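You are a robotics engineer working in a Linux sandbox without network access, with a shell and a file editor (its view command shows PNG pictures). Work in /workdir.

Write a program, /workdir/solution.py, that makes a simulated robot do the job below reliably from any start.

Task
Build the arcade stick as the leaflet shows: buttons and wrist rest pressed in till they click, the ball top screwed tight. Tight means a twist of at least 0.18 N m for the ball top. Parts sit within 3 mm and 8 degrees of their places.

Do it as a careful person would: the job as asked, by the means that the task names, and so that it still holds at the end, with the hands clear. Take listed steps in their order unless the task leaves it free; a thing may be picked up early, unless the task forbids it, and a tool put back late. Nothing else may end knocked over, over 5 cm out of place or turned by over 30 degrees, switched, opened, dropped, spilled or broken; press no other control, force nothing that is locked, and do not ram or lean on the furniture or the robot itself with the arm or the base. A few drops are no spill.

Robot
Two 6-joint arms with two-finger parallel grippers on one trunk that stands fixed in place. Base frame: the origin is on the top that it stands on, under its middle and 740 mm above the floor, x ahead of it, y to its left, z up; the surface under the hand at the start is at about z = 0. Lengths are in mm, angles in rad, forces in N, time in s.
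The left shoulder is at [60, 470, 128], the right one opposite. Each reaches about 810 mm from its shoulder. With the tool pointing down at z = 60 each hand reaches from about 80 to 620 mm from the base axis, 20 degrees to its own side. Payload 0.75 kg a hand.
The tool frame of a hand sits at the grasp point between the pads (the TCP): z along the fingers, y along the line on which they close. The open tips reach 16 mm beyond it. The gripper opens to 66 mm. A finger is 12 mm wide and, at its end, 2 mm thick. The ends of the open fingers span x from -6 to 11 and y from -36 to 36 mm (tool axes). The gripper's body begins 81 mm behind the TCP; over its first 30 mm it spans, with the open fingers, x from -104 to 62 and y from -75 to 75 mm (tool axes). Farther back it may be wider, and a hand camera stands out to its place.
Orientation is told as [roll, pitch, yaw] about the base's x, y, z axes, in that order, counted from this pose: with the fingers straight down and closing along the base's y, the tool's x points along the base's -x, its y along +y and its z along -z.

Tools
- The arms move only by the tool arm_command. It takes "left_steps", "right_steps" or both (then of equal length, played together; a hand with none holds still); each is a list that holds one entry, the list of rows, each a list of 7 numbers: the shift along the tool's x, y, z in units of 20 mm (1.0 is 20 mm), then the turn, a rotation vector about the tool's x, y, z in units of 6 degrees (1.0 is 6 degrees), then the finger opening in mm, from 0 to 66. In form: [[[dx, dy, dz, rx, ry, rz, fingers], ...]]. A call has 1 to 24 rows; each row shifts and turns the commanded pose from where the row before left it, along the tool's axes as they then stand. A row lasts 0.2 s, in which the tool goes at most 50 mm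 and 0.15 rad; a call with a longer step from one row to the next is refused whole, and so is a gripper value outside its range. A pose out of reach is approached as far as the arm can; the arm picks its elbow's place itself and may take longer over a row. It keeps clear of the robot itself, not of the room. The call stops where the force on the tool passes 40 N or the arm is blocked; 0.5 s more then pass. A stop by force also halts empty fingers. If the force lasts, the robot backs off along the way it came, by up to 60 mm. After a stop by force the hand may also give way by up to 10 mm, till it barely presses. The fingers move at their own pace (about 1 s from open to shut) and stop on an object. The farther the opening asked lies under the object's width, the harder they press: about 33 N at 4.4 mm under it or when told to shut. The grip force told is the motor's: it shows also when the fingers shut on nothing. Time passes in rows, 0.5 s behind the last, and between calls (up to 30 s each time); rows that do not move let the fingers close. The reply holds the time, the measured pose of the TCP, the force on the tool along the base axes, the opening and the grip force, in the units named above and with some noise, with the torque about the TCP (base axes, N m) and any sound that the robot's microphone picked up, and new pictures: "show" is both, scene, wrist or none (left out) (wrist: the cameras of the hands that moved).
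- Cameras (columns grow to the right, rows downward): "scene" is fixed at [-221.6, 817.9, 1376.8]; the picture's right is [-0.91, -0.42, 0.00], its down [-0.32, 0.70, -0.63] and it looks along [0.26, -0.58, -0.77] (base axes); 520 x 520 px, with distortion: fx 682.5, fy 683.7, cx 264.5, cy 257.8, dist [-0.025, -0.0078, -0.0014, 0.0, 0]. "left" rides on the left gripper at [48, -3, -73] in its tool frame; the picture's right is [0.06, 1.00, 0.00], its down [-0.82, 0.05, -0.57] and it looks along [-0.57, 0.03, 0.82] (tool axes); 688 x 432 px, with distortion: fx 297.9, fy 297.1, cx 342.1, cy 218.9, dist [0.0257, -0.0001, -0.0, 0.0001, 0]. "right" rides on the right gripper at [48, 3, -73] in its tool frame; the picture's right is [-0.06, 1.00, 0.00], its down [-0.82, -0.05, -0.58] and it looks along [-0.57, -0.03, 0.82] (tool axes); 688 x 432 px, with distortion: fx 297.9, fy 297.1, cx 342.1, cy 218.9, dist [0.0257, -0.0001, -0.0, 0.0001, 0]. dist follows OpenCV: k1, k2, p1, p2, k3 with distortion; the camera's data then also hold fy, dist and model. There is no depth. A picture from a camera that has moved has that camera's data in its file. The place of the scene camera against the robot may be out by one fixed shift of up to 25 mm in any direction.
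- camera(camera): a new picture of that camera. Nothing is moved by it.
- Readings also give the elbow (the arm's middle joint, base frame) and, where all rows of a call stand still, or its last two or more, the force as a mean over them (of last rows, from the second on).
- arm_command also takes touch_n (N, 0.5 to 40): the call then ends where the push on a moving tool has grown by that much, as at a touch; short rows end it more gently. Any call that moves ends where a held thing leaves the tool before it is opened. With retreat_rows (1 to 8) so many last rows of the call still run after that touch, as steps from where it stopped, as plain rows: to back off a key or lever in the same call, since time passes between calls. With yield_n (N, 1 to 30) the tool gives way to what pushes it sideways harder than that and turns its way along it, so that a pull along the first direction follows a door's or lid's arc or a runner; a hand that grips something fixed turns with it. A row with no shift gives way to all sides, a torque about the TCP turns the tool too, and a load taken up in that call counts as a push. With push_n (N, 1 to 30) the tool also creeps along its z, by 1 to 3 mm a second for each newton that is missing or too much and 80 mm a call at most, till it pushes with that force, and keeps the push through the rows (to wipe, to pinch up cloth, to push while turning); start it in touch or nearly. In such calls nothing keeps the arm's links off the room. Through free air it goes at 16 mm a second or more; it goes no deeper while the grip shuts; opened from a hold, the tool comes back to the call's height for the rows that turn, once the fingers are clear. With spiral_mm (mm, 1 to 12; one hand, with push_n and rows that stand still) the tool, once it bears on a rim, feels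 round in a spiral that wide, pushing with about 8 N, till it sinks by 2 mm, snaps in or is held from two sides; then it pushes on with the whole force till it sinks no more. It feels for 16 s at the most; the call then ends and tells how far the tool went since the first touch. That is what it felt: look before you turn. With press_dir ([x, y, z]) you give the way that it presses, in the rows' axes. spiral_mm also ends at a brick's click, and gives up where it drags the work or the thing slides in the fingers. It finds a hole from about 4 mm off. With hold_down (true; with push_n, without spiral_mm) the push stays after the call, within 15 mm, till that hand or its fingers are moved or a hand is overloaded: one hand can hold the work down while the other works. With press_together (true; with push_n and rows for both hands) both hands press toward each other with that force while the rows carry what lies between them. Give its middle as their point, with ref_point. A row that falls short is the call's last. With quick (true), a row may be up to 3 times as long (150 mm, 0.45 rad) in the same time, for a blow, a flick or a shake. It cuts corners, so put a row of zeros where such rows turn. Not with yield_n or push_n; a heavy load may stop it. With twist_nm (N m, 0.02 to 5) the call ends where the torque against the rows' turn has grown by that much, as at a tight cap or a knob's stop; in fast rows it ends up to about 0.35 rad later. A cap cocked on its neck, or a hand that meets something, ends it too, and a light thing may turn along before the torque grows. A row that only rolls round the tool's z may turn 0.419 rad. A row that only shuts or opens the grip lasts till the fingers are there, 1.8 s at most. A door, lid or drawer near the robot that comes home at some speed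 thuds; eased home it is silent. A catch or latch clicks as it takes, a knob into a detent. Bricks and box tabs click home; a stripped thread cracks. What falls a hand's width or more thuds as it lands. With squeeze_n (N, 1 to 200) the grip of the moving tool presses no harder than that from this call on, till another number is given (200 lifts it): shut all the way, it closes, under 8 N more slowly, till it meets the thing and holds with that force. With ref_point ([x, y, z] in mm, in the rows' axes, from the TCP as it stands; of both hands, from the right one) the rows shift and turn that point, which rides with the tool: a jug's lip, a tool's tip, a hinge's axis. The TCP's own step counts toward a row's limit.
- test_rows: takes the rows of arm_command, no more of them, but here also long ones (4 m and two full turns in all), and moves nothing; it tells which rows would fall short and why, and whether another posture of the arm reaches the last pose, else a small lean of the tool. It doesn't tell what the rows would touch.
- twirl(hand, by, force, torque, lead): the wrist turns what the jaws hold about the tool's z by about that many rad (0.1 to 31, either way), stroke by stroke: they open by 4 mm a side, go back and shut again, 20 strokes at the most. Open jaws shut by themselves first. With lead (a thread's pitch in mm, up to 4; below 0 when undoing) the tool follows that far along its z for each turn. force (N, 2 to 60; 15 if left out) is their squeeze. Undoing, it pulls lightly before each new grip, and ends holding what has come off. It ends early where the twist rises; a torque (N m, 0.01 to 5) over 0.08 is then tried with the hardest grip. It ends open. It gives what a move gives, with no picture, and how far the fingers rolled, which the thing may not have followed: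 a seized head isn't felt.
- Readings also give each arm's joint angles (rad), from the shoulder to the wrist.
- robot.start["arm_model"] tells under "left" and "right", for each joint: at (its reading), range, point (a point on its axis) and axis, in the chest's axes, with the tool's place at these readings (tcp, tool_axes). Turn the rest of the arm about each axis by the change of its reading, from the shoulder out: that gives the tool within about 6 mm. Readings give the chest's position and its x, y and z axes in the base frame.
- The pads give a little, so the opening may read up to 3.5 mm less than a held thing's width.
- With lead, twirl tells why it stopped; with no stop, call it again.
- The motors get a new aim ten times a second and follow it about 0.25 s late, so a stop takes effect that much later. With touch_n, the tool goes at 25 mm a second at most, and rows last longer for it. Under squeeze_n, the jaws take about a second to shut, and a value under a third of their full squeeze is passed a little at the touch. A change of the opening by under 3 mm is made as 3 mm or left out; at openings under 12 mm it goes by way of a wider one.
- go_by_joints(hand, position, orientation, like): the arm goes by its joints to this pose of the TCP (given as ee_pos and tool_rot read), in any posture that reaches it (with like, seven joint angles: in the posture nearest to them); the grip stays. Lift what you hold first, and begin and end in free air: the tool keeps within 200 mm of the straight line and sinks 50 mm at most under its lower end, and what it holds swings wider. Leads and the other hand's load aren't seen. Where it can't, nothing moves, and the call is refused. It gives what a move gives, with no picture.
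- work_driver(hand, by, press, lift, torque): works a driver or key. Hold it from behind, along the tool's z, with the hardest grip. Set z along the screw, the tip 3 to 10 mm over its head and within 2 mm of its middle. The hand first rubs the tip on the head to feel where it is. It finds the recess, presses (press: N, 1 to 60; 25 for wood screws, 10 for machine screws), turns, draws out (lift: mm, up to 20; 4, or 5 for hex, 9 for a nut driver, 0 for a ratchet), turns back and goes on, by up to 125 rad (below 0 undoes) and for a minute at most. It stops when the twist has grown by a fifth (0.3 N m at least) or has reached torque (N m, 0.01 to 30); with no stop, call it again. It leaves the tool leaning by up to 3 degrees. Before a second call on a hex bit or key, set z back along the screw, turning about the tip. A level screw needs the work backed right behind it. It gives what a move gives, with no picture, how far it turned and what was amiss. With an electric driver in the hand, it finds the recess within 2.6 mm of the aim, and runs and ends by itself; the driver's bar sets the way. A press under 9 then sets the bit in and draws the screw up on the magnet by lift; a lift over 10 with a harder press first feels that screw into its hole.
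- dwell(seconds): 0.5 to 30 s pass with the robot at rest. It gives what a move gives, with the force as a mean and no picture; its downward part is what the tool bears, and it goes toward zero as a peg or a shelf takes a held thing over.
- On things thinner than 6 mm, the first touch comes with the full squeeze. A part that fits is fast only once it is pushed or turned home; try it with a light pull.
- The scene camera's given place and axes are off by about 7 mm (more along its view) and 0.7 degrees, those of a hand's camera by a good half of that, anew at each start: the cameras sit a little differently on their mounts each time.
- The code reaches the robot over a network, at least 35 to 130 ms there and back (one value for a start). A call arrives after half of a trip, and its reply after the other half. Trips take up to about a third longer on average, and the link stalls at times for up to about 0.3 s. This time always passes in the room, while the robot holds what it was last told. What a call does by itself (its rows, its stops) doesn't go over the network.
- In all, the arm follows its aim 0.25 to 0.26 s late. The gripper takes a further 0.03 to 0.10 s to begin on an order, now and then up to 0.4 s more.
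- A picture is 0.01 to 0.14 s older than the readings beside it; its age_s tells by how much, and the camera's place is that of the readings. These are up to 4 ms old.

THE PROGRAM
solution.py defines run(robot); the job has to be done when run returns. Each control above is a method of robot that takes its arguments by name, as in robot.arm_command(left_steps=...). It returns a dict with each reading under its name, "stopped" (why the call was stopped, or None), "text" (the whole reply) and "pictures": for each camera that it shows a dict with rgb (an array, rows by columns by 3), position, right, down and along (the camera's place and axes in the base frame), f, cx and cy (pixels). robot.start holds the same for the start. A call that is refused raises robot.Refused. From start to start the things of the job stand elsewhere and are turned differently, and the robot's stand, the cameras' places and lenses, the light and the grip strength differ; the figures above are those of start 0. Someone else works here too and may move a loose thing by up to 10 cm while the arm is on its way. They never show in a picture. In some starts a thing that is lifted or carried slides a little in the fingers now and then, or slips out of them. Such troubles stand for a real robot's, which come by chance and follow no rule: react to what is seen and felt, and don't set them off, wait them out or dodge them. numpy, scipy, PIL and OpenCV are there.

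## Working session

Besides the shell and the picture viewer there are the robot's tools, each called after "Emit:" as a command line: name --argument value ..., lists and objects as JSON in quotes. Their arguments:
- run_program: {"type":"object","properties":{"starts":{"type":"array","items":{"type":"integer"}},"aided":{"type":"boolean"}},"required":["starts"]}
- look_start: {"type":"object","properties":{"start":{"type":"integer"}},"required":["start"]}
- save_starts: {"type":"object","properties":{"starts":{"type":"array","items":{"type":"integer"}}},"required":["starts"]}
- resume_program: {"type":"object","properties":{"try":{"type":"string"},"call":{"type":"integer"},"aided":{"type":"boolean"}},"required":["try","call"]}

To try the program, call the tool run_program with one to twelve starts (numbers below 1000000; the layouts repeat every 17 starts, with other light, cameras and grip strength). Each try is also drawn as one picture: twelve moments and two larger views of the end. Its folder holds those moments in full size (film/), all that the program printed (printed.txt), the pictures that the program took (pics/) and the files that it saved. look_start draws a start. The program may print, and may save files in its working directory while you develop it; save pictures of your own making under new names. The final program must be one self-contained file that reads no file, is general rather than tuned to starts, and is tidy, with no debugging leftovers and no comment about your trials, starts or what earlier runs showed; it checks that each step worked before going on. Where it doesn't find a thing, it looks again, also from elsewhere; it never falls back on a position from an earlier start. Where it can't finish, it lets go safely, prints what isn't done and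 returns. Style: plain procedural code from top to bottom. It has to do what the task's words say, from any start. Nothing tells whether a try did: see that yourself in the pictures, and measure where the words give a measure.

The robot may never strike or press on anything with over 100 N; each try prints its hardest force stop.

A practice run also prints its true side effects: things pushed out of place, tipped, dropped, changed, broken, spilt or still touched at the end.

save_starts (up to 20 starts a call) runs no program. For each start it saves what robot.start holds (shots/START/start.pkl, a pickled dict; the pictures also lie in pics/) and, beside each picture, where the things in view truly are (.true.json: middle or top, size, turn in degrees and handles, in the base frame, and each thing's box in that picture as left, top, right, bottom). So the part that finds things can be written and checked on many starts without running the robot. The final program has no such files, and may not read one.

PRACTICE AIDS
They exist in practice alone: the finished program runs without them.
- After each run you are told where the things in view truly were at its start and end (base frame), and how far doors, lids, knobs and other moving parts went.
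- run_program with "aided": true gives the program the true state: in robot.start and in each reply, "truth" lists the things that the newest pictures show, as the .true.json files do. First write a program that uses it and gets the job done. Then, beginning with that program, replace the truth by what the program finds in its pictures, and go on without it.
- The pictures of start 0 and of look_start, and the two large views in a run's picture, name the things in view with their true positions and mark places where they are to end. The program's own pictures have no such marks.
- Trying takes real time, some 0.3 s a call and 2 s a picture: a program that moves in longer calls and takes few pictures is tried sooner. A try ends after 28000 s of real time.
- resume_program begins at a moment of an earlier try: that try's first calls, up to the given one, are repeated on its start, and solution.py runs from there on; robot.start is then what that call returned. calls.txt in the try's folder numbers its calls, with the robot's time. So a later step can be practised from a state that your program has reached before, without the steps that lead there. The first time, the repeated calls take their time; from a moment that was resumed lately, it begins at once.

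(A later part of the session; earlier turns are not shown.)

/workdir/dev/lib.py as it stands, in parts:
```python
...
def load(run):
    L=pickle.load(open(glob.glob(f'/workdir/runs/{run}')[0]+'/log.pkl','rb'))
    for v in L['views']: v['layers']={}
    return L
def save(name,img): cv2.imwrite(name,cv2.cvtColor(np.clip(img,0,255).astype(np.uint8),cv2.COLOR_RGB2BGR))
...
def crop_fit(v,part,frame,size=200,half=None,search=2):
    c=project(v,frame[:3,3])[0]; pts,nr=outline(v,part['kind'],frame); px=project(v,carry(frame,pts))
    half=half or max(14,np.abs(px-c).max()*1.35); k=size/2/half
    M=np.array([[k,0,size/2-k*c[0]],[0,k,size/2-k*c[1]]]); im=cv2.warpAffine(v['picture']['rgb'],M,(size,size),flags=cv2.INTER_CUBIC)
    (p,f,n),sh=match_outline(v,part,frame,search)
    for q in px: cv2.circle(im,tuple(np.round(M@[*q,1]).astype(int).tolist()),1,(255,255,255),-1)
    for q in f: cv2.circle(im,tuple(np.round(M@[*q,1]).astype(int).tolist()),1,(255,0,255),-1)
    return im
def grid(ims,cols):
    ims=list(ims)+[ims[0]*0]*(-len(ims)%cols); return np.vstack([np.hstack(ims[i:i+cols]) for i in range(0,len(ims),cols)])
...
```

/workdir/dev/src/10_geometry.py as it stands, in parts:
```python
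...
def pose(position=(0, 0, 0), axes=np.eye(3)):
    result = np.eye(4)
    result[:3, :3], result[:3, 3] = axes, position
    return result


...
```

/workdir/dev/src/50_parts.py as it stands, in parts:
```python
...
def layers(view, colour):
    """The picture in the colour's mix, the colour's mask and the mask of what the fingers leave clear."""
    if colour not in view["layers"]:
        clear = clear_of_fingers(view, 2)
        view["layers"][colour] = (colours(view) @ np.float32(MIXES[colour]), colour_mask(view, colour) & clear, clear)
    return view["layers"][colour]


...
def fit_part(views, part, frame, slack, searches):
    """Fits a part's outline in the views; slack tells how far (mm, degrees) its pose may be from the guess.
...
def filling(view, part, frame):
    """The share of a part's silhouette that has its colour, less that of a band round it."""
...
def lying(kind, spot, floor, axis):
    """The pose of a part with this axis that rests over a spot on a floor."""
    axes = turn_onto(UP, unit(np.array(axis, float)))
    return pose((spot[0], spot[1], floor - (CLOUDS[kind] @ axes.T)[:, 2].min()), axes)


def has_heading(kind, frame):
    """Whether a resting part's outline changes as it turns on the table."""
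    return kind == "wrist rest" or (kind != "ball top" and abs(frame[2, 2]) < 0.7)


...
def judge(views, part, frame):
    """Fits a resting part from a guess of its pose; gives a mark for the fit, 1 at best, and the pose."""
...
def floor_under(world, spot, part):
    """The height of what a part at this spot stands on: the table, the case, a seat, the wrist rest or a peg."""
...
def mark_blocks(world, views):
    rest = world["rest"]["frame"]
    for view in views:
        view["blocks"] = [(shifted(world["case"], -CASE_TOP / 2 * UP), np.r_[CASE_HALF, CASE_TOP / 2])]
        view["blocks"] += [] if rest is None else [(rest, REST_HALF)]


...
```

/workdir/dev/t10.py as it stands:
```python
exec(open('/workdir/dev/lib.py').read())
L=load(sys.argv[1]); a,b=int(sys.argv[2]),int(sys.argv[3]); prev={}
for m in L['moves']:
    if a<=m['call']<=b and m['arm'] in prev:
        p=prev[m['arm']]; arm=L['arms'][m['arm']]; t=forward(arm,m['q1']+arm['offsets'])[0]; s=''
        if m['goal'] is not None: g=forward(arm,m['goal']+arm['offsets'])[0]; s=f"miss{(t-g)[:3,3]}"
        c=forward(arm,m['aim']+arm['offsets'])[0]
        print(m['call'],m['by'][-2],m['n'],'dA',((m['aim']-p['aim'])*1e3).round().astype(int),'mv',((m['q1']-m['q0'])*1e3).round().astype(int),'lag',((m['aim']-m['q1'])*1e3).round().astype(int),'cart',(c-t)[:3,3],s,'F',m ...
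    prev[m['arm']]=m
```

```bash
cd /workdir; cat > /tmp/m.py <<'E'
exec(open('/workdir/dev/lib.py').read())
L=load('028_start8')
ims=[]
for i in (76,77,78,79,80,81):
    v=L['views'][i]; im=v['picture']['rgb'].copy(); print(i,v['by'],v['tool'][:3,3],[ (t['name'],t.get('centre'),t.get('tilt'),t.get('yaw')) for t in v['truth'] or [] if 'sleeve' in t['name']])
    ims.append(im)
save('/tmp/a.png',grid(ims,2))
E
python3 /tmp/m.py; python3 dev/t10.py 028_start8 39 52; python3 dev/t10.py 028_start8 74 87
```

```text
76 look_closely [ 477.  -204.4   53.5] [('lever sleeve', [431.0, -198.0, 6.0], 90, -87.0)]
77 look_closely [ 458.2 -204.    60.5] [('lever sleeve', [431.0, -198.0, 6.0], 90, -87.0)]
78 look_down_at [ 422.7 -215.1  144.3] [('lever sleeve', [431.0, -198.0, 6.0], 90, -87.0)]
79 look_down_at [ 424.  -196.6  145.6] [('lever sleeve', [431.0, -198.0, 6.0], 90, -87.0)]
80 look_closely [ 465.3 -203.7   59.3] [('lever sleeve', [431.0, -198.0, 6.0], 90, -87.0)]
81 look_down_at [ 422.  -215.7  143.3] [('lever sleeve', [431.0, -198.0, 6.0], 90, -87.0)]
40 travel 14 dA [ -148   372  -292   113  -633 -1795] mv [ -145   372  -287   106  -624 -1784] lag [ -4  -1 -26   3  -3  -9] cart [ 4.1  4.8 10.1] miss[-2.  -1.7 -0.5] F [-3.8 -6.6  0.4]
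42 pick 2 dA [ -2  20 -20   1   1  -6] mv [ -3  25 -30   5   0 -14] lag [ -3  -6 -16  -1  -2  -1] cart [3.5 2.8 9.8] miss[-0.5 -0.3 -0.2] F [-3.6 -5.8 -1.1]
43 pick 8 dA [  2  77 -41  -5 -36  11] mv [  0  70 -28  -1 -44   4] lag [ -1   0 -29  -5   6   5] cart [ 3.8  4.  10. ] miss[-1.4 -0.6 -0.1] F [-3.5 -7.5  0.1]
44 withdraw 9 dA [   4 -138   74    4   49    1] mv [  1 -96  45   0  56   4] lag [  2 -41   0  -1  -1   2] cart [-0.4  2.  25.5] miss[ 0.5 -0.4 -1.9] F [4.1 9.  0.1]
45 travel 7 dA [ -140    10    60   386   -52 -1030] mv [ -136    -4    70   378   -55 -1027] lag [ -2 -27 -10   7   3   0] cart [ 1.8  2.5 20.4] miss[ 0.2 -0.8 -0.2] F [ 2.3  3.2 -1.2]
47 pick 3 dA [  7  38 -21   4  -6   8] mv [ 1 14 -6 11  0 -1] lag [  4  -3 -25   0  -3   9] cart [ 1.5  6.1 10.8] miss[-0.9 -1.9 -1. ] F [-3.5 -6.7  0.2]
48 pick 8 dA [ 19  76 -46  -9 -35   7] mv [ 20  79 -54  -9 -33  17] lag [  3  -6 -17   0  -5  -1] cart [ 1.4  5.2 10.1] miss[ 0.5 -1.4 -0.6] F [-3.7 -7.  -0.1]
49 settle 3 dA [  5  18 -13   4  -9  -4] mv [  7  14  -6  -1 -17  -3] lag [  1  -2 -24   4   3  -2] cart [ 1.7  5.  10. ] miss[-0.7  0.2  0. ] F [-4.6 -8.2  0.1]
50 pick 3 dA [0 0 0 0 0 0] mv [ 0  1 -3  0  1  1] lag [  0  -3 -21   4   1  -3] cart [1.7 4.7 9.9]  F [-3.2 -5.4  0.7]
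51 withdraw 8 dA [  0 -57 -52 -19  75  36] mv [  0 -19 -57 -15  79  32] lag [  1 -41 -16   1  -2   0] cart [ 2.7  5.2 32.1] miss[-0.1 -1.  -2.5] F [ 0.4  0.8 -2.5]
52 travel 2 dA [  0 -58  31  -8  45  17] mv [ -1 -64  23 -10  38  14] lag [  1 -36  -8   3   4   4] cart [-0.3  2.2 25.1] miss[ 1.  -0.8 -0.6] F [ 5.2  7.9 -0.6]
74 withdraw 8 dA [ -6 -92 -75  27 124 -36] mv [  4 -57 -62  14 127 -17] lag [ -3 -24 -12  -2  -8   4] cart [ 3.5  4.2 15. ] miss[-1.8  0.5 -1.4] F [ 0.5 -0.3 -2.6]
75 travel 8 dA [ -258   865 -1262   108   573  -298] mv [ -262   838 -1238   105   551  -295] lag [  2   3 -36   1  14   1] cart [ 2.   4.3 10.4] miss[ 0.9 -2.1 -1.2] F [-5.6 -6.   0.3]
77 pick 2 dA [ 4 14 -9 -1 10  0] mv [  3  16 -16   0  16   0] lag [  3   1 -29   0   7   1] cart [1.5 4.7 9.3] miss[-1.8 -3.4 -0.9] F [-5.2 -6.1 -0.7]
78 pick 8 dA [  4  76 -40   0 -55   0] mv [  4  88 -63   0 -30   1] lag [  3 -11  -6   0 -17   0] cart [ 2.1  5.5 10.2] miss[-0.6 -0.7 -0.8] F [-5.1 -6.2 -0.7]
79 withdraw 9 dA [  -8 -127   53    0   69   -1] mv [ -3 -97  48   1  55   0] lag [ -2 -42  -1  -1  -4  -1] cart [ 2.9  0.9 26.4] miss[-0.9 -0.  -2.5] F [ 4.8  6.  -0.8]
80 travel 8 dA [ 140  -44  151 -394 -139 1044] mv [ 138  -46  147 -393 -133 1038] lag [ -1 -40   3  -3  -9   6] cart [ 2.2  2.1 24.2] miss[-1.2  1.  -0.3] F [ 4.1  6.9 -0.1]
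82 pick 3 dA [ -6  42  -7  -1 -11   1] mv [ -3   1  12  -1 -25   8] lag [ -3   1 -16  -3   4  -1] cart [3.5 0.8 5.3] miss[-1.   1.2  0.7] F [-1.3 -0.4  1. ]
83 pick 8 dA [-17  79 -62   2 -27 -12] mv [-17  86 -62   1 -12 -14] lag [ -4  -6 -15  -2 -10   0] cart [5.  3.6 9.7] miss[-1.6 -0.1  0.1] F [-4.5 -6.5 -0.6]
84 settle 3 dA [ -6  18 -13  -1 -12  -2] mv [ -5  18 -11  -2 -13   1] lag [ -4  -6 -17  -2  -9  -3] cart [ 5.7  3.7 10.8] miss[-0.5  0.1 -0.5] F [-3.9 -6.3  0.6]
85 pick 3 dA [0 0 0 0 0 0] mv [ 0  0 -4  1 -5 -2] lag [ -4  -6 -14  -3  -4  -1] cart [4.9 2.  9.4]  F [-3.4 -4.9  0.3]
86 withdraw 8 dA [  3 -57 -54  17  76 -28] mv [ -1 -33 -48  17  66 -29] lag [ -1 -31 -20  -3   7   0] cart [ 3.5  3.1 27.1] miss[0.1 1.1 3. ] F [ 4.8  7.3 -0.8]
87 travel 3 dA [  0 -69 -24  16  80 -31] mv [  0 -58 -33  10  95 -26] lag [ -1 -43 -10   3  -8  -5] cart [ 1.9  3.2 31.1] miss[ 0.3 -0.9 -2. ] F [ 0.5  0.9 -2.2]
```

View /tmp/a.png

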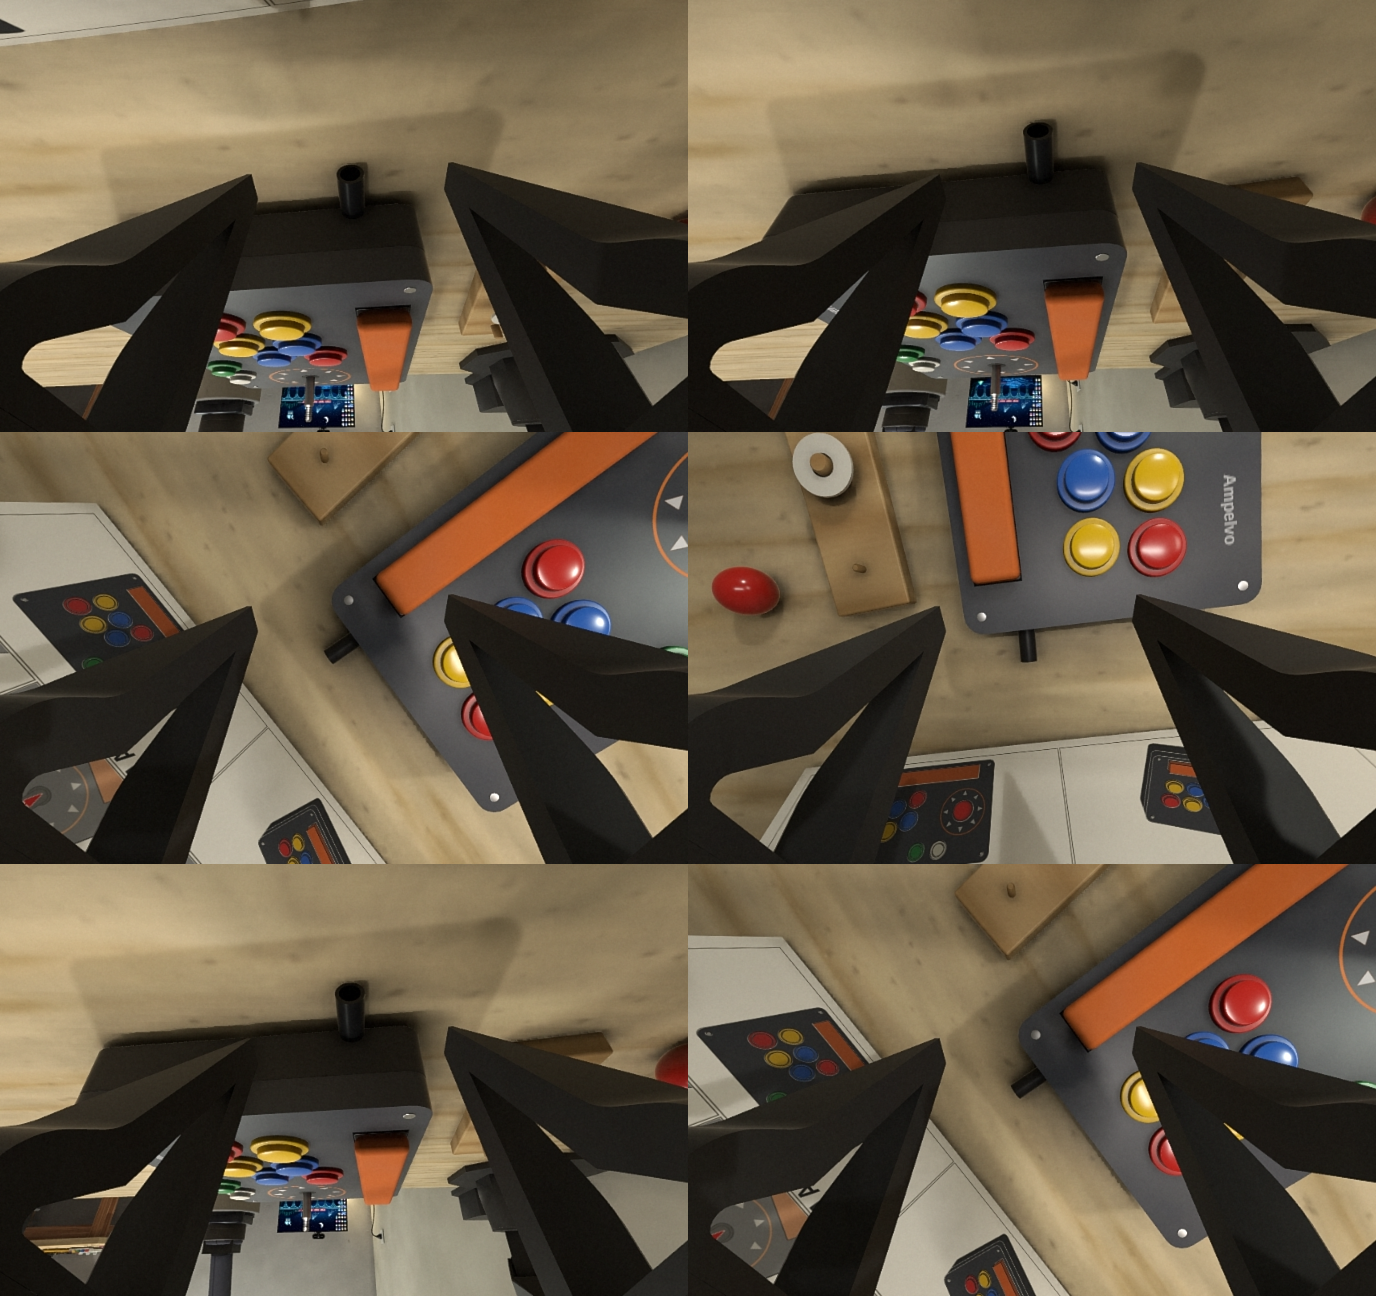

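```bash
cd /workdir; cat > /tmp/m.py <<'E'
exec(open('/workdir/dev/lib.py').read())
L=load('028_start8')
ims=[]
for i in (76,77,80,84,87,88):
    v=L['views'][i]
    if v['by']!='look_closely': continue
    W=dict(case=v['case'],parts=v['parts'],rest=v['parts'][8]); part=W['parts'][9]
    mark_blocks(W,[v]); kind,frame=part['kind'],part['frame']
    frame = pose(lying(kind, frame[:3, 3], floor_under(W, frame[:3, 3], part), frame[:3, 2])[:3, 3], frame[:3, :3])
    ims.append(crop_fit(v,part,frame,300,50))
    f2,c=fit_part([v], part, frame, (10, 10, 0, 0, 0, 10 * has_heading(kind, frame)), (24, 16, 10, 6))
    ims.append(crop_fit(v,part,f2,300,50))
    m,f3=judge([v],part,f2); print(i,frame[:3,3],f2[:3,3],f3[:3,3],c,m,filling(v,part,f2),filling(v,part,f3),fit_part([v],part,f3,(2,2,0,0,0,1),(3,2))[1])
    ims.append(crop_fit(v,part,f3,300,50))
    vv=dict(v,picture=dict(v['picture'],rgb=(np.dstack([layers(v,'black')[1]]*3)*255).astype(np.uint8)))
    ims.append(crop_fit(vv,part,f3,300,50))
save('/tmp/a.png',grid(ims,4))
E
python3 /tmp/m.py
```

```text
76 [ 436.4 -205.4    6.5] [ 436.4 -205.3    6.5] [ 436.4 -205.3    6.6] [[26 44]] 0.3442722701939959 0.4545454545454545 0.4545454545454545 [[24 44]]
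77 [ 436.4 -205.4    6.5] [ 436.9 -205.5    6.5] [ 436.9 -205.5    6.4] [[25 44]] 0.4166752403194895 0.6212121212121212 0.6060606060606061 [[25 44]]
80 [ 436.3 -205.4    6.5] [ 436.7 -205.7    6.5] [ 436.9 -205.7    6.7] [[32 44]] 0.4296065396946131 0.42424242424242425 0.42424242424242425 [[31 44]]
84 [ 436.4 -205.7    6.5] [ 436.7 -205.7    6.5] [ 436.8 -205.8    6.6] [[30 44]] 0.44159712977057025 0.6060606060606061 0.5984848484848485 [[27 44]]
87 [ 436.5 -205.5    6.5] [ 436.7 -205.2    6.5] [ 436.7 -205.4    6.4] [[24 44]] 0.390107553522919 0.5606060606060607 0.5378787878787878 [[25 44]]
88 [ 436.5 -205.5    6.5] [ 436.8 -205.5    6.5] [ 436.8 -205.6    6.5] [[26 44]] 0.4609867082854478 0.6818181818181818 0.6439393939393939 [[27 44]]
```

View /tmp/a.png

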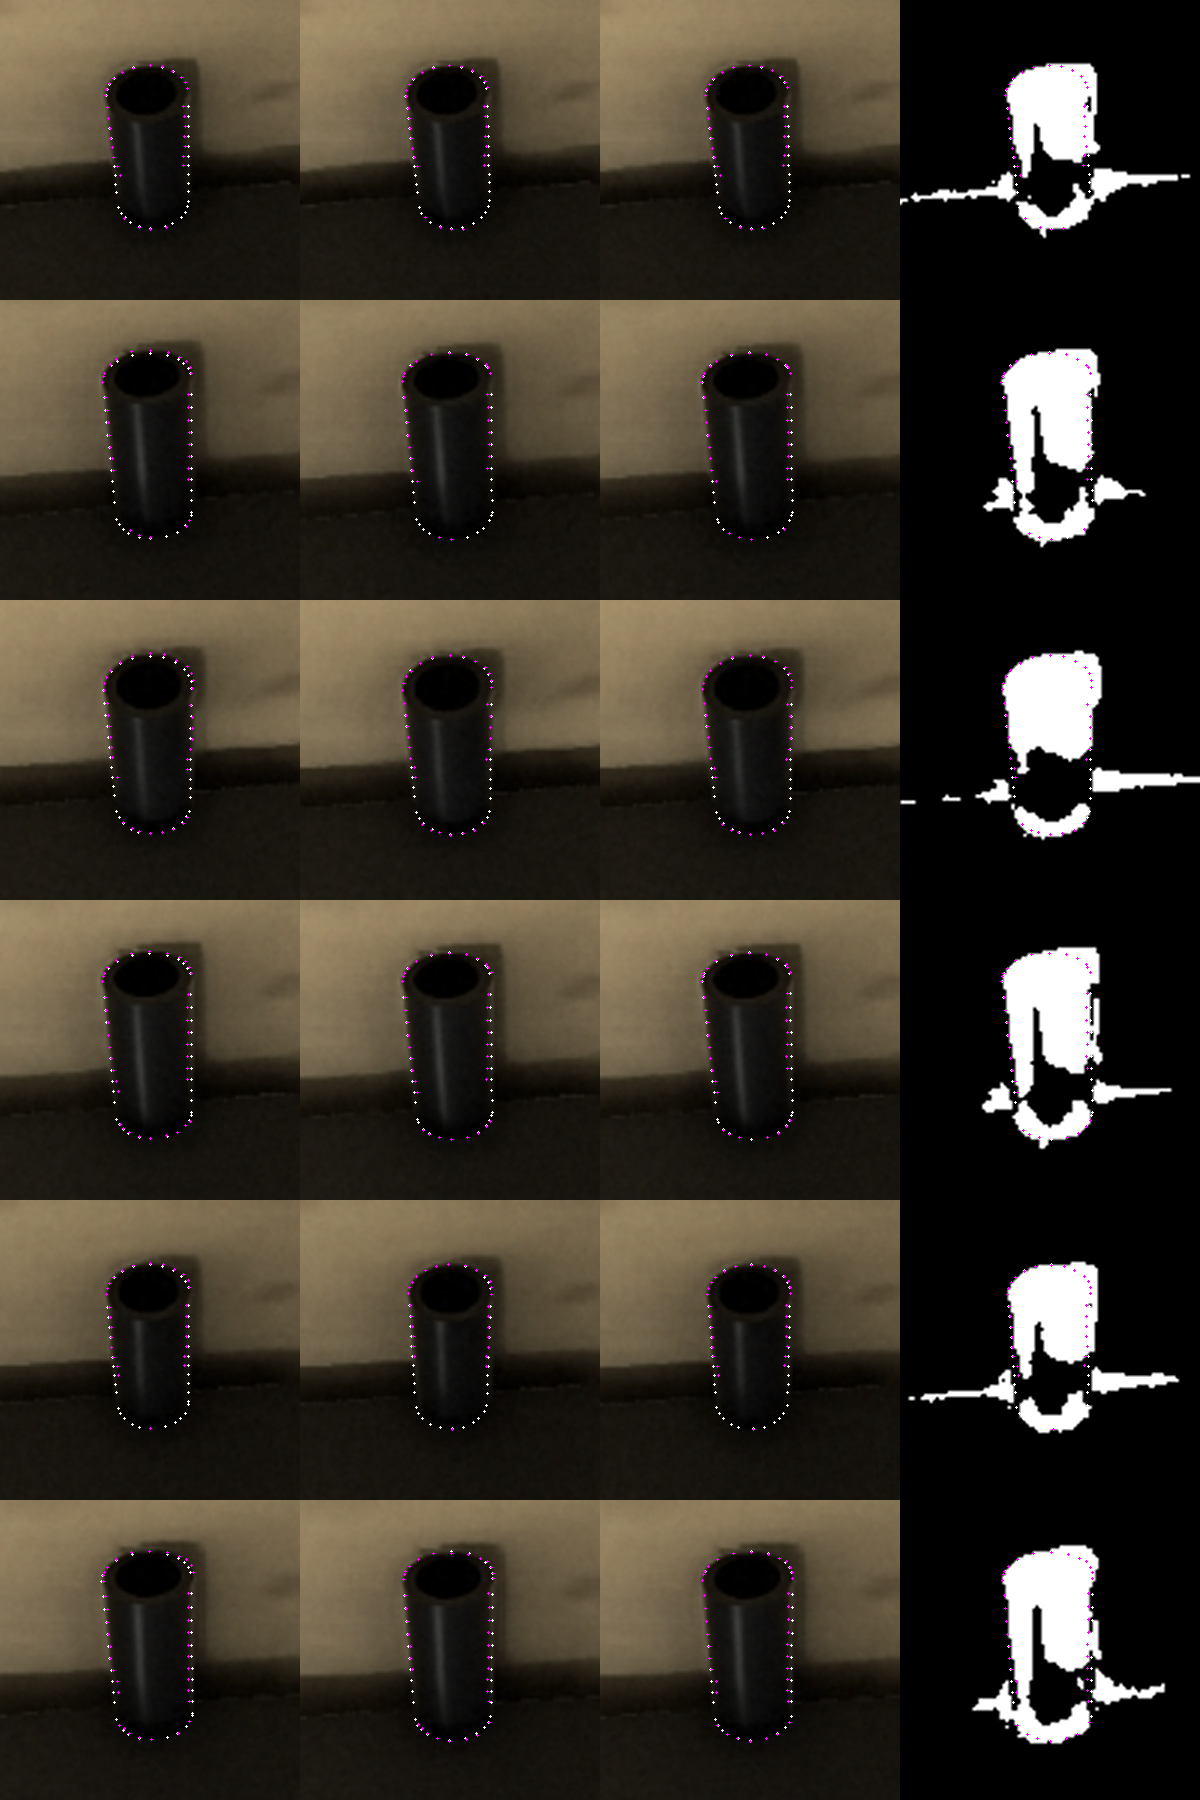

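```bash
cd /workdir; grep -n "^==\|pick False\|FAILED\|None" runs/028_start5/printed.txt | cut -c1-200 | head -50; awk '/== 8 /,0' runs/028_start5/printed.txt | cut -c1-200
```

```text
1:== 0 white menu button call 39 t60 [302.9 138.1  11.9]z[0.0, 0.0, 1.0]
14:== 1 green menu button call 77 t122 [344.1 -41.9  11.4]z[0.0, 0.0, 1.0]
27:== 2 blue arcade button call 110 t167 [422.8 181.4  11.9]z[0.0, 0.0, 1.0]
45:== 3 yellow arcade button call 161 t245 [238.7  27.7  12.4]z[0.0, 0.0, 1.0]
58:== 4 red arcade button call 195 t291 [460.   99.2  11.6]z[0.0, 0.0, 1.0]
76:== 5 red arcade button call 249 t373 [ 393.2 -199.1   11.3]z[0.0, 0.0, 1.0]
89:== 6 blue arcade button call 282 t418 [202.5 121.8  11.5]z[0.0, 0.0, 1.0]
102:== 7 yellow arcade button call 316 t467 [349.6  70.   10.9]z[0.0, 0.0, 1.0]
115:== 8 wrist rest call 345 t508 [ 484.6 -118.3    8. ]z[0.0, 0.0, 1.0]
129:== 9 sleeve call 388 t570 [ 448.  -138.8   12.7]z[0.0, 0.0, 1.0]
140:== 10 dust disc call 425 t619 [ 292.5 -381.6   28.9]z[0.0, 0.0, 1.0]
151:== 11 ball top call 457 t663 [ 339.8 -472.9   16.5]z[0.0, 0.0, 1.0]
155: 461/v55 pick False w66.0 None
165: 479/v58 pick False w65.7 None
173: 497/v61 find_hole 0.00 None
179: 514/v63 find_hole 0.00 None
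183: 522/v64 find_hole 0.00 None
191: 533/v69 plan_setting None
193: 534/v70 plan_setting None
195: 535/v71 plan_setting None
== 8 wrist rest call 345 t508 [ 484.6 -118.3    8. ]z[0.0, 0.0, 1.0]
 345/v44 plan_grasp right [ 0.  0. 90.] 38.00
 348/v45 look_closely [ 484.1 -118.     8. ]z[0.0, 0.0, 1.0]
 355/v45 pick True w26.7 [ 3.2  0.  16.9]z[-0.0, -0.01, -1.0]
 359/v46 measure_hold [ 5.   0.  16.9]z[-0.0, -0.01, -1.0]
 359/v46 see_case [-0.  -0.2 -0.1] [ 0.  -0.1 -0.2]
 370/v46 lower False [ 1.4  0.1  2.   0.2 -0.3  0.2] F[ 0.1 -0.6  5.7]
 371/v46 slide_in [ 196.5 -123.7   72.5] F[-5.3 -3.6  4.4] w28.1 
 374/v46 insert True
 376/v47 see_case [-0.1 -0.2 -0.2] [ 0.  -0.2 -0. ]
 376/v47 is_seated True
   ! 387 arm_command heard: snap
 388/v47 press True
 388/v47 make_fast True
== 9 sleeve call 388 t570 [ 448.  -138.8   12.7]z[0.0, 0.0, 1.0]
 388/v47 plan_grasp right [ 0.  0. 45.] 32.98
 392/v48 look_closely [ 448.1 -137.4   13.1]z[0.0, 0.0, 1.0]
 398/v48 pick True w11.9 [ 4.2  0.  18.3]z[0.0, 0.0, -1.0]
 401/v49 measure_hold [ 4.   0.1 18.2]z[-0.01, 0.0, -1.0]
 401/v49 see_case [ 0.1 -0.   0.5] [-0.2 -0.1  0.1]
 421/v49 lower True [-0.1 -0.6  3.  -0.  -0.1  0. ] F[0.1 0.7 1.2]
 423/v49 insert True
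 425/v50 see_case [-0.1 -0.1  0.1] [-0.2 -0.2  0.1]
 425/v50 is_seated True
 425/v50 make_fast True
== 10 dust disc call 425 t619 [ 292.5 -381.6   28.9]z[0.0, 0.0, 1.0]
 425/v50 plan_grasp right [ 0.  0. 15.] 57.95
 427/v51 look_closely [ 293.8 -381.4   29. ]z[0.0, 0.0, 1.0]
 434/v51 pick True w35.0 [ 4.6  0.  12.9]z[-0.0, -0.0, -1.0]
 437/v52 measure_hold [ 5.2 -0.1 12.6]z[0.0, -0.0, -1.0]
 437/v52 see_case [ 0.3 -0.   0.4] [-0.2  0.   0.1]
 453/v52 lower True [ 0.5 -1.   7.3 -0.2  0.1  0.2] F[-1.6 -1.2  0.5]
 455/v52 insert True
 457/v53 see_case [0.2 0.  0.5] [-0.2  0.1  0.1]
 457/v53 is_seated True
 457/v53 make_fast True
== 11 ball top call 457 t663 [ 339.8 -472.9   16.5]z[0.0, 0.0, 1.0]
 457/v53 plan_grasp right [0. 0. 0.] 53.87
 461/v55 find_hole 1.2717495 [-0.3  0.5  0.8]
 461/v55 look_closely [ 341.4 -472.    17.1]z[0.32, -0.47, -0.82]
 461/v55 pick False w66.0 None
 461/v55 plan_grasp right [  0.   0. 124.] 53.85
 463/v56 find_hole 0.964133 [-0.3  0.5  0.8]
 463/v56 look_closely [ 340.4 -472.6   18.5]z[0.32, -0.48, -0.82]
 469/v56 pick True w32.7 [0.3 0.  6. ]z[0.58, -0.0, 0.82]
 470/v57 measure_hold [ 1.  -0.   5.5]z[0.58, -0.0, 0.82]
 470/v57 plan_setting [ 471.7 -428.1   20.6]z[0.34, -0.59, -0.73]
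 476/v57 plan_grasp right [  0.   9. -60.] 53.83
 479/v58 find_hole 0.9848442 [-0.2  0.5  0.8]
 479/v58 look_closely [ 482.  -442.9   18. ]z[0.25, -0.51, -0.83]
 479/v58 pick False w65.7 None
 479/v58 plan_grasp right [  0.   0. -64.] 53.85
 481/v59 find_hole 0.9723458 [-0.2  0.5  0.8]
 481/v59 look_closely [ 481.8 -442.8   18.3]z[0.25, -0.5, -0.83]
 486/v59 pick True w32.7 [-0.8  0.   5.9]z[-0.56, 0.0, 0.83]
 487/v60 measure_hold [-0.3  0.1  5.4]z[-0.56, 0.0, 0.83]
 487/v60 plan_setting [ 470.6 -430.1   21. ]z[0.59, -0.34, -0.73]
 493/v60 plan_grasp right [  0.  34. -30.] 53.84
 497/v61 find_hole 0.00 None
 497/v61 look_closely [ 476.8 -436.5   17.9]z[0.85, -0.48, -0.23]
 503/v61 pick True w32.7 [0.4 0.  7.3]z[-0.93, -0.0, -0.36]
 504/v62 measure_hold [-0.9 -0.2 11.1]z[-0.93, -0.0, -0.36]
 504/v62 plan_setting [ 466.9 -427.8   24.9]z[0.59, -0.34, -0.73]
 510/v62 plan_grasp right [  0.  26. -31.] 53.86
 514/v63 find_hole 0.00 None
 514/v63 look_closely [ 473.5 -434.5   17.7]z[0.38, -0.23, 0.9]
 519/v63 pick True w33.0 [-0.2  0.   6.1]z[-0.01, -0.0, -1.0]
 522/v64 measure_hold [-0.1  0.   5.2]z[-0.01, -0.0, -1.0]
 522/v64 find_hole 0.00 None
 524/v65 find_hole 0.81674385 [ 0.1  0.4 -0.9]
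 526/v66 find_hole 1.494396 [ 0.1  1.  -0.2]
 529/v67 find_hole 1.5903847 [ 0.9  0.4 -0.3]
 530/v67 inspect_ball True [-0.1  0.   5.2]z[-0.53, -0.12, -0.84]
 532/v68 measure_hold [-0.4 -0.1  5. ]z[-0.53, -0.12, -0.84]
 532/v68 see_case [0.3 0.1 1.4] [-0.1  0.3  0.1]
 533/v69 measure_hold [-0.3 -0.1  5. ]z[-0.53, -0.12, -0.84]
 533/v69 plan_setting None
 534/v70 measure_hold [-0.2 -0.1  4.8]z[-0.53, -0.12, -0.84]
 534/v70 plan_setting None
 535/v71 measure_hold [-0.2 -0.1  4.8]z[-0.53, -0.12, -0.84]
 535/v71 plan_setting None
Stopped: the ball top could not be set down. Not built in: ball top.
   ! 536 arm_command stopped in row 7 (right hand): the force on the tool changed by as much as was asked; the commanded pose now lies on the row's line, as far along as t
end 543 809.2 331
```

```bash
cd /workdir; python3 dev/t10.py 028_start5 346 358; python3 dev/t10.py 028_start5 388 400; python3 dev/t10.py 028_start5 470 479; cat dev/t10.py
```

```text
346 travel 12 dA [ -860  1091 -1574   336   639 -2064] mv [ -858  1080 -1565   324   627 -2049] lag [ -1  -4 -14  -1   2  -6] cart [2.3 0.8 6.4] miss[ 1.6 -1.5 -0.8] F [-5.9 -4.8 -0.8]
347 travel 4 dA [   3   10  147    4 -147   -7] mv [   0   13  127    0 -134   -5] lag [  1  -6   5   3 -11  -8] cart [0.3 1.9 1.9] miss[ 1.2 -1.9 -1.4] F [1.6 0.9 2.7]
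349 pick 2 dA [  3  -7  12   4 -14   8] mv [  4  -1  17   4 -14   3] lag [  1 -12   1   3 -11  -3] cart [1.6 2.6 6.4] miss[-1.1 -0.5 -0.9] F [2.  2.  1.5]
350 pick 9 dA [ -3  32  63  -8 -90  -2] mv [  0  25  67  -4 -96   1] lag [-2 -5 -3 -1 -5 -6] cart [2.7 0.5 3.8] miss[-0.5 -0.8 -1.8] F [-0.9 -1.5  1. ]
351 settle 3 dA [  0   9   0   2 -15  -2] mv [  0  15   3   0 -10  -4] lag [ -2 -10  -6   0 -10  -4] cart [4.1 2.4 7.6] miss[-0.5 -1.2 -3.8] F [-4.6 -3.1  0.4]
352 settle 7 dA [  0 -35  -2   3  -2   4] mv [  0  -2 -11   4   2  -1] lag [ -2 -44   2   0 -13   2] cart [ 5.4  3.3 23.9] miss[1.2 1.  0.4] F [ 3.1  2.8 -2.2]
353 settle 2 dA [ 0 -5 13 -5 -3  4] mv [  1 -12  16  -1 -10   8] lag [ -2 -36  -1  -4  -6  -2] cart [ 5.1  1.4 20.4] miss[0.5 0.6 2.6] F [ 3.7  2.4 -2. ]
354 pick 3 dA [0 0 0 0 0 0] mv [ 0  1 -5 -2  8  1] lag [ -3 -37   4  -3 -14  -3] cart [ 5.3  1.8 19.7]  F [ 1.   0.8 -0.3]
355 withdraw 6 dA [  0 -27 -65  -3  88   2] mv [  0 -31 -37   0  71  -2] lag [ -2 -33 -24  -5   3   2] cart [ 6.9  2.8 25.8] miss[-1.4 -1.4 -2. ] F [ 0.7  0.5 -2.8]
356 travel 4 dA [   0  -67 -118    0  188    0] mv [   1  -77 -101   -4  176    8] lag [ -3 -23 -41  -1  15  -6] cart [ 4.4  1.3 25.1] miss[-1.5 -1.8 -2.2] F [-0.2  0.6 -3.2]
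357 travel 11 dA [ 501 -616 1006    4 -363 1880] mv [ 494 -610  962    4 -343 1868] lag [  3 -30   3  -1  -5   6] cart [-1.   0.4 10.3] miss[ 1.9  0.1 -2.3] F [ 1.1  3.1 -2. ]
358 travel 4 dA [   5   67   73   -4 -118    4] mv [   8   43   77    0 -122   13] lag [ 0 -6 -1 -5 -1 -3] cart [0.9 0.5 2.4] miss[-1.1  0.5 -2.7] F [-0.3  0.5  0.9]
388 withdraw 8 dA [  2 -86 -85   1 130  -2] mv [ -2 -45 -62   4 110  -7] lag [  1 -26 -13   2   1   1] cart [ 0.9  3.8 13.3] miss[ 0.1 -0.4 -1.2] F [ 0.1  0.  -2.4]
389 travel 2 dA [ -1  -8 -12  -5  21   0] mv [ -1 -11 -17  -1  24   1] lag [  1 -23  -8  -3  -3   1] cart [ 1.2  2.6 10.9] miss[0.7 0.4 2. ] F [-0.1  0.3 -1.5]
390 travel 8 dA [ -499   354  -487    11   165 -1097] mv [ -501   334  -484     8   168 -1093] lag [  3  -3 -11   1  -5  -4] cart [1.9 3.6 4.5] miss[ 1.3 -2.9  0.6] F [-2.5 -3.3 -0.6]
391 travel 4 dA [   5   40  100    3 -132   -3] mv [   5   44   83   -1 -127   -3] lag [  4  -7   6   5 -11  -3] cart [-1.1  2.4  1.5] miss[ 0.9 -0.6  0.1] F [ 0.3 -0.4  2. ]
393 pick 4 dA [   9  147 -250    4   94   15] mv [  11  148 -234    7   89    5] lag [  2  -8 -10   2  -5   6] cart [2.2 3.7 7.1] miss[-1.5  0.4 -1.3] F [-4.  -2.7 -0.4]
394 pick 9 dA [ -5  34  65 -11 -93   4] mv [ -3  38  48  -6 -86   4] lag [  0 -12   7  -3 -11   6] cart [1.5 0.3 4.3] miss[ 0.9 -1.2 -1.8] F [ 0.2 -1.2  1. ]
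395 settle 3 dA [  3   8  10   5 -18  -4] mv [  1   4  20   3 -28   3] lag [ 2 -9 -3 -2 -2  0] cart [1.2 1.8 5.3] miss[-0.3 -0.8 -2.6] F [0.9 0.8 1.8]
396 settle 3 dA [  1  -4 -16   0  10  -3] mv [  0   2 -16   0  15  -4] lag [  3 -15  -3  -3  -7   1] cart [2.1 3.1 8.5] miss[0.9 0.2 0.9] F [-4.1 -3.  -0.5]
397 pick 3 dA [0 0 0 0 0 0] mv [ 0  1 -3  0  2  0] lag [  3 -16   0  -3  -9   1] cart [1.9 2.8 8.1]  F [-2.7 -2.4 -0.3]
398 withdraw 7 dA [ -2 -53 -55   0  85   0] mv [  1 -30 -41  -2  71   1] lag [  0 -39 -14  -1   5  -1] cart [ 3.9  3.  24.1] miss[-0.   0.  -2.7] F [ 1.4  0.7 -2. ]
399 travel 3 dA [  0 -32 -87  -2 118   1] mv [ -1 -39 -78   0 115  -4] lag [  1 -31 -22  -2   8   4] cart [ 3.2  2.6 22.9] miss[-0.4 -1.  -1.1] F [ 0.6  0.1 -1.8]
400 travel 15 dA [  215  -528   726    -6  -183 -1618] mv [  215  -531   696   -12  -168 -1611] lag [  1 -28   7   3  -7  -4] cart [-1.2 -0.2  7.9] miss[2.1 0.1 0.6] F [2.5 3.4 0.2]
471 travel 8 dA [ 450  421 -309 -934   67 1107] mv [ 451  402 -312 -928   72 1108] lag [ -2  -5 -10 -10  -4   5] cart [5.2 0.8 5. ] miss[-0.9  1.1  1. ] F [-2.6  0.1  1.6]
472 set_down 6 dA [ -3  48  24 -32 -40  59] mv [ -3  48  15 -35 -43  63] lag [-3 -5 -1 -7 -1  1] cart [ 1.7 -1.   2.6] miss[-0.4  0.6  0.3] F [1.2 0.  1.2]
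473 set_down 4 dA [ 0 10  2 -7 -6 11] mv [ 1  8 -2 -9  1  8] lag [-3 -3  3 -5 -8  4] cart [ 1.  -0.7  0.4] miss[0.4 0.3 2.4] F [-2.6  0.6  6.8]
474 set_down 3 dA [0 0 0 0 0 0] mv [ 0  1 -1  1  1 -1] lag [-4 -3  4 -7 -9  5] cart [ 1.1 -0.8  0.5]  F [-0.4 -0.3  0. ]
475 set_down 3 dA [0 0 0 0 0 0] mv [-1  0  0 -2 -1  3] lag [-3 -3  4 -4 -8  2] cart [ 0.6 -0.6  0.2]  F [-0.1 -0.3  0.3]
476 withdraw 9 dA [  85 -103  -31   84  114  -47] mv [ 75 -77 -18  82  96 -46] lag [  7 -29 -10  -2  10   1] cart [ 3.   3.6 14.4] miss[ 1.5 -0.6 -0.8] F [ 0.5 -0.7 -2.8]
478 travel 25 dA [-507   57 -322 1029  156 2059] mv [-496   43 -329 1026  164 2058] lag [ -4 -16  -3   2   3   2] cart [ 1.3 -1.5  7.4] miss[ 2.1  0.9 -0.9] F [2.4 0.1 0.6]
exec(open('/workdir/dev/lib.py').read())
L=load(sys.argv[1]); a,b=int(sys.argv[2]),int(sys.argv[3]); prev={}
for m in L['moves']:
    if a<=m['call']<=b and m['arm'] in prev:
        p=prev[m['arm']]; arm=L['arms'][m['arm']]; t=forward(arm,m['q1']+arm['offsets'])[0]; s=''
        if m['goal'] is not None: g=forward(arm,m['goal']+arm['offsets'])[0]; s=f"miss{(t-g)[:3,3]}"
        c=forward(arm,m['aim']+arm['offsets'])[0]
        print(m['call'],m['by'][-2],m['n'],'dA',((m['aim']-p['aim'])*1e3).round().astype(int),'mv',((m['q1']-m['q0'])*1e3).round().astype(int),'lag',((m['aim']-m['q1'])*1e3).round().astype(int),'cart',(c-t)[:3,3],s,'F',m['F'])
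    prev[m['arm']]=m
```

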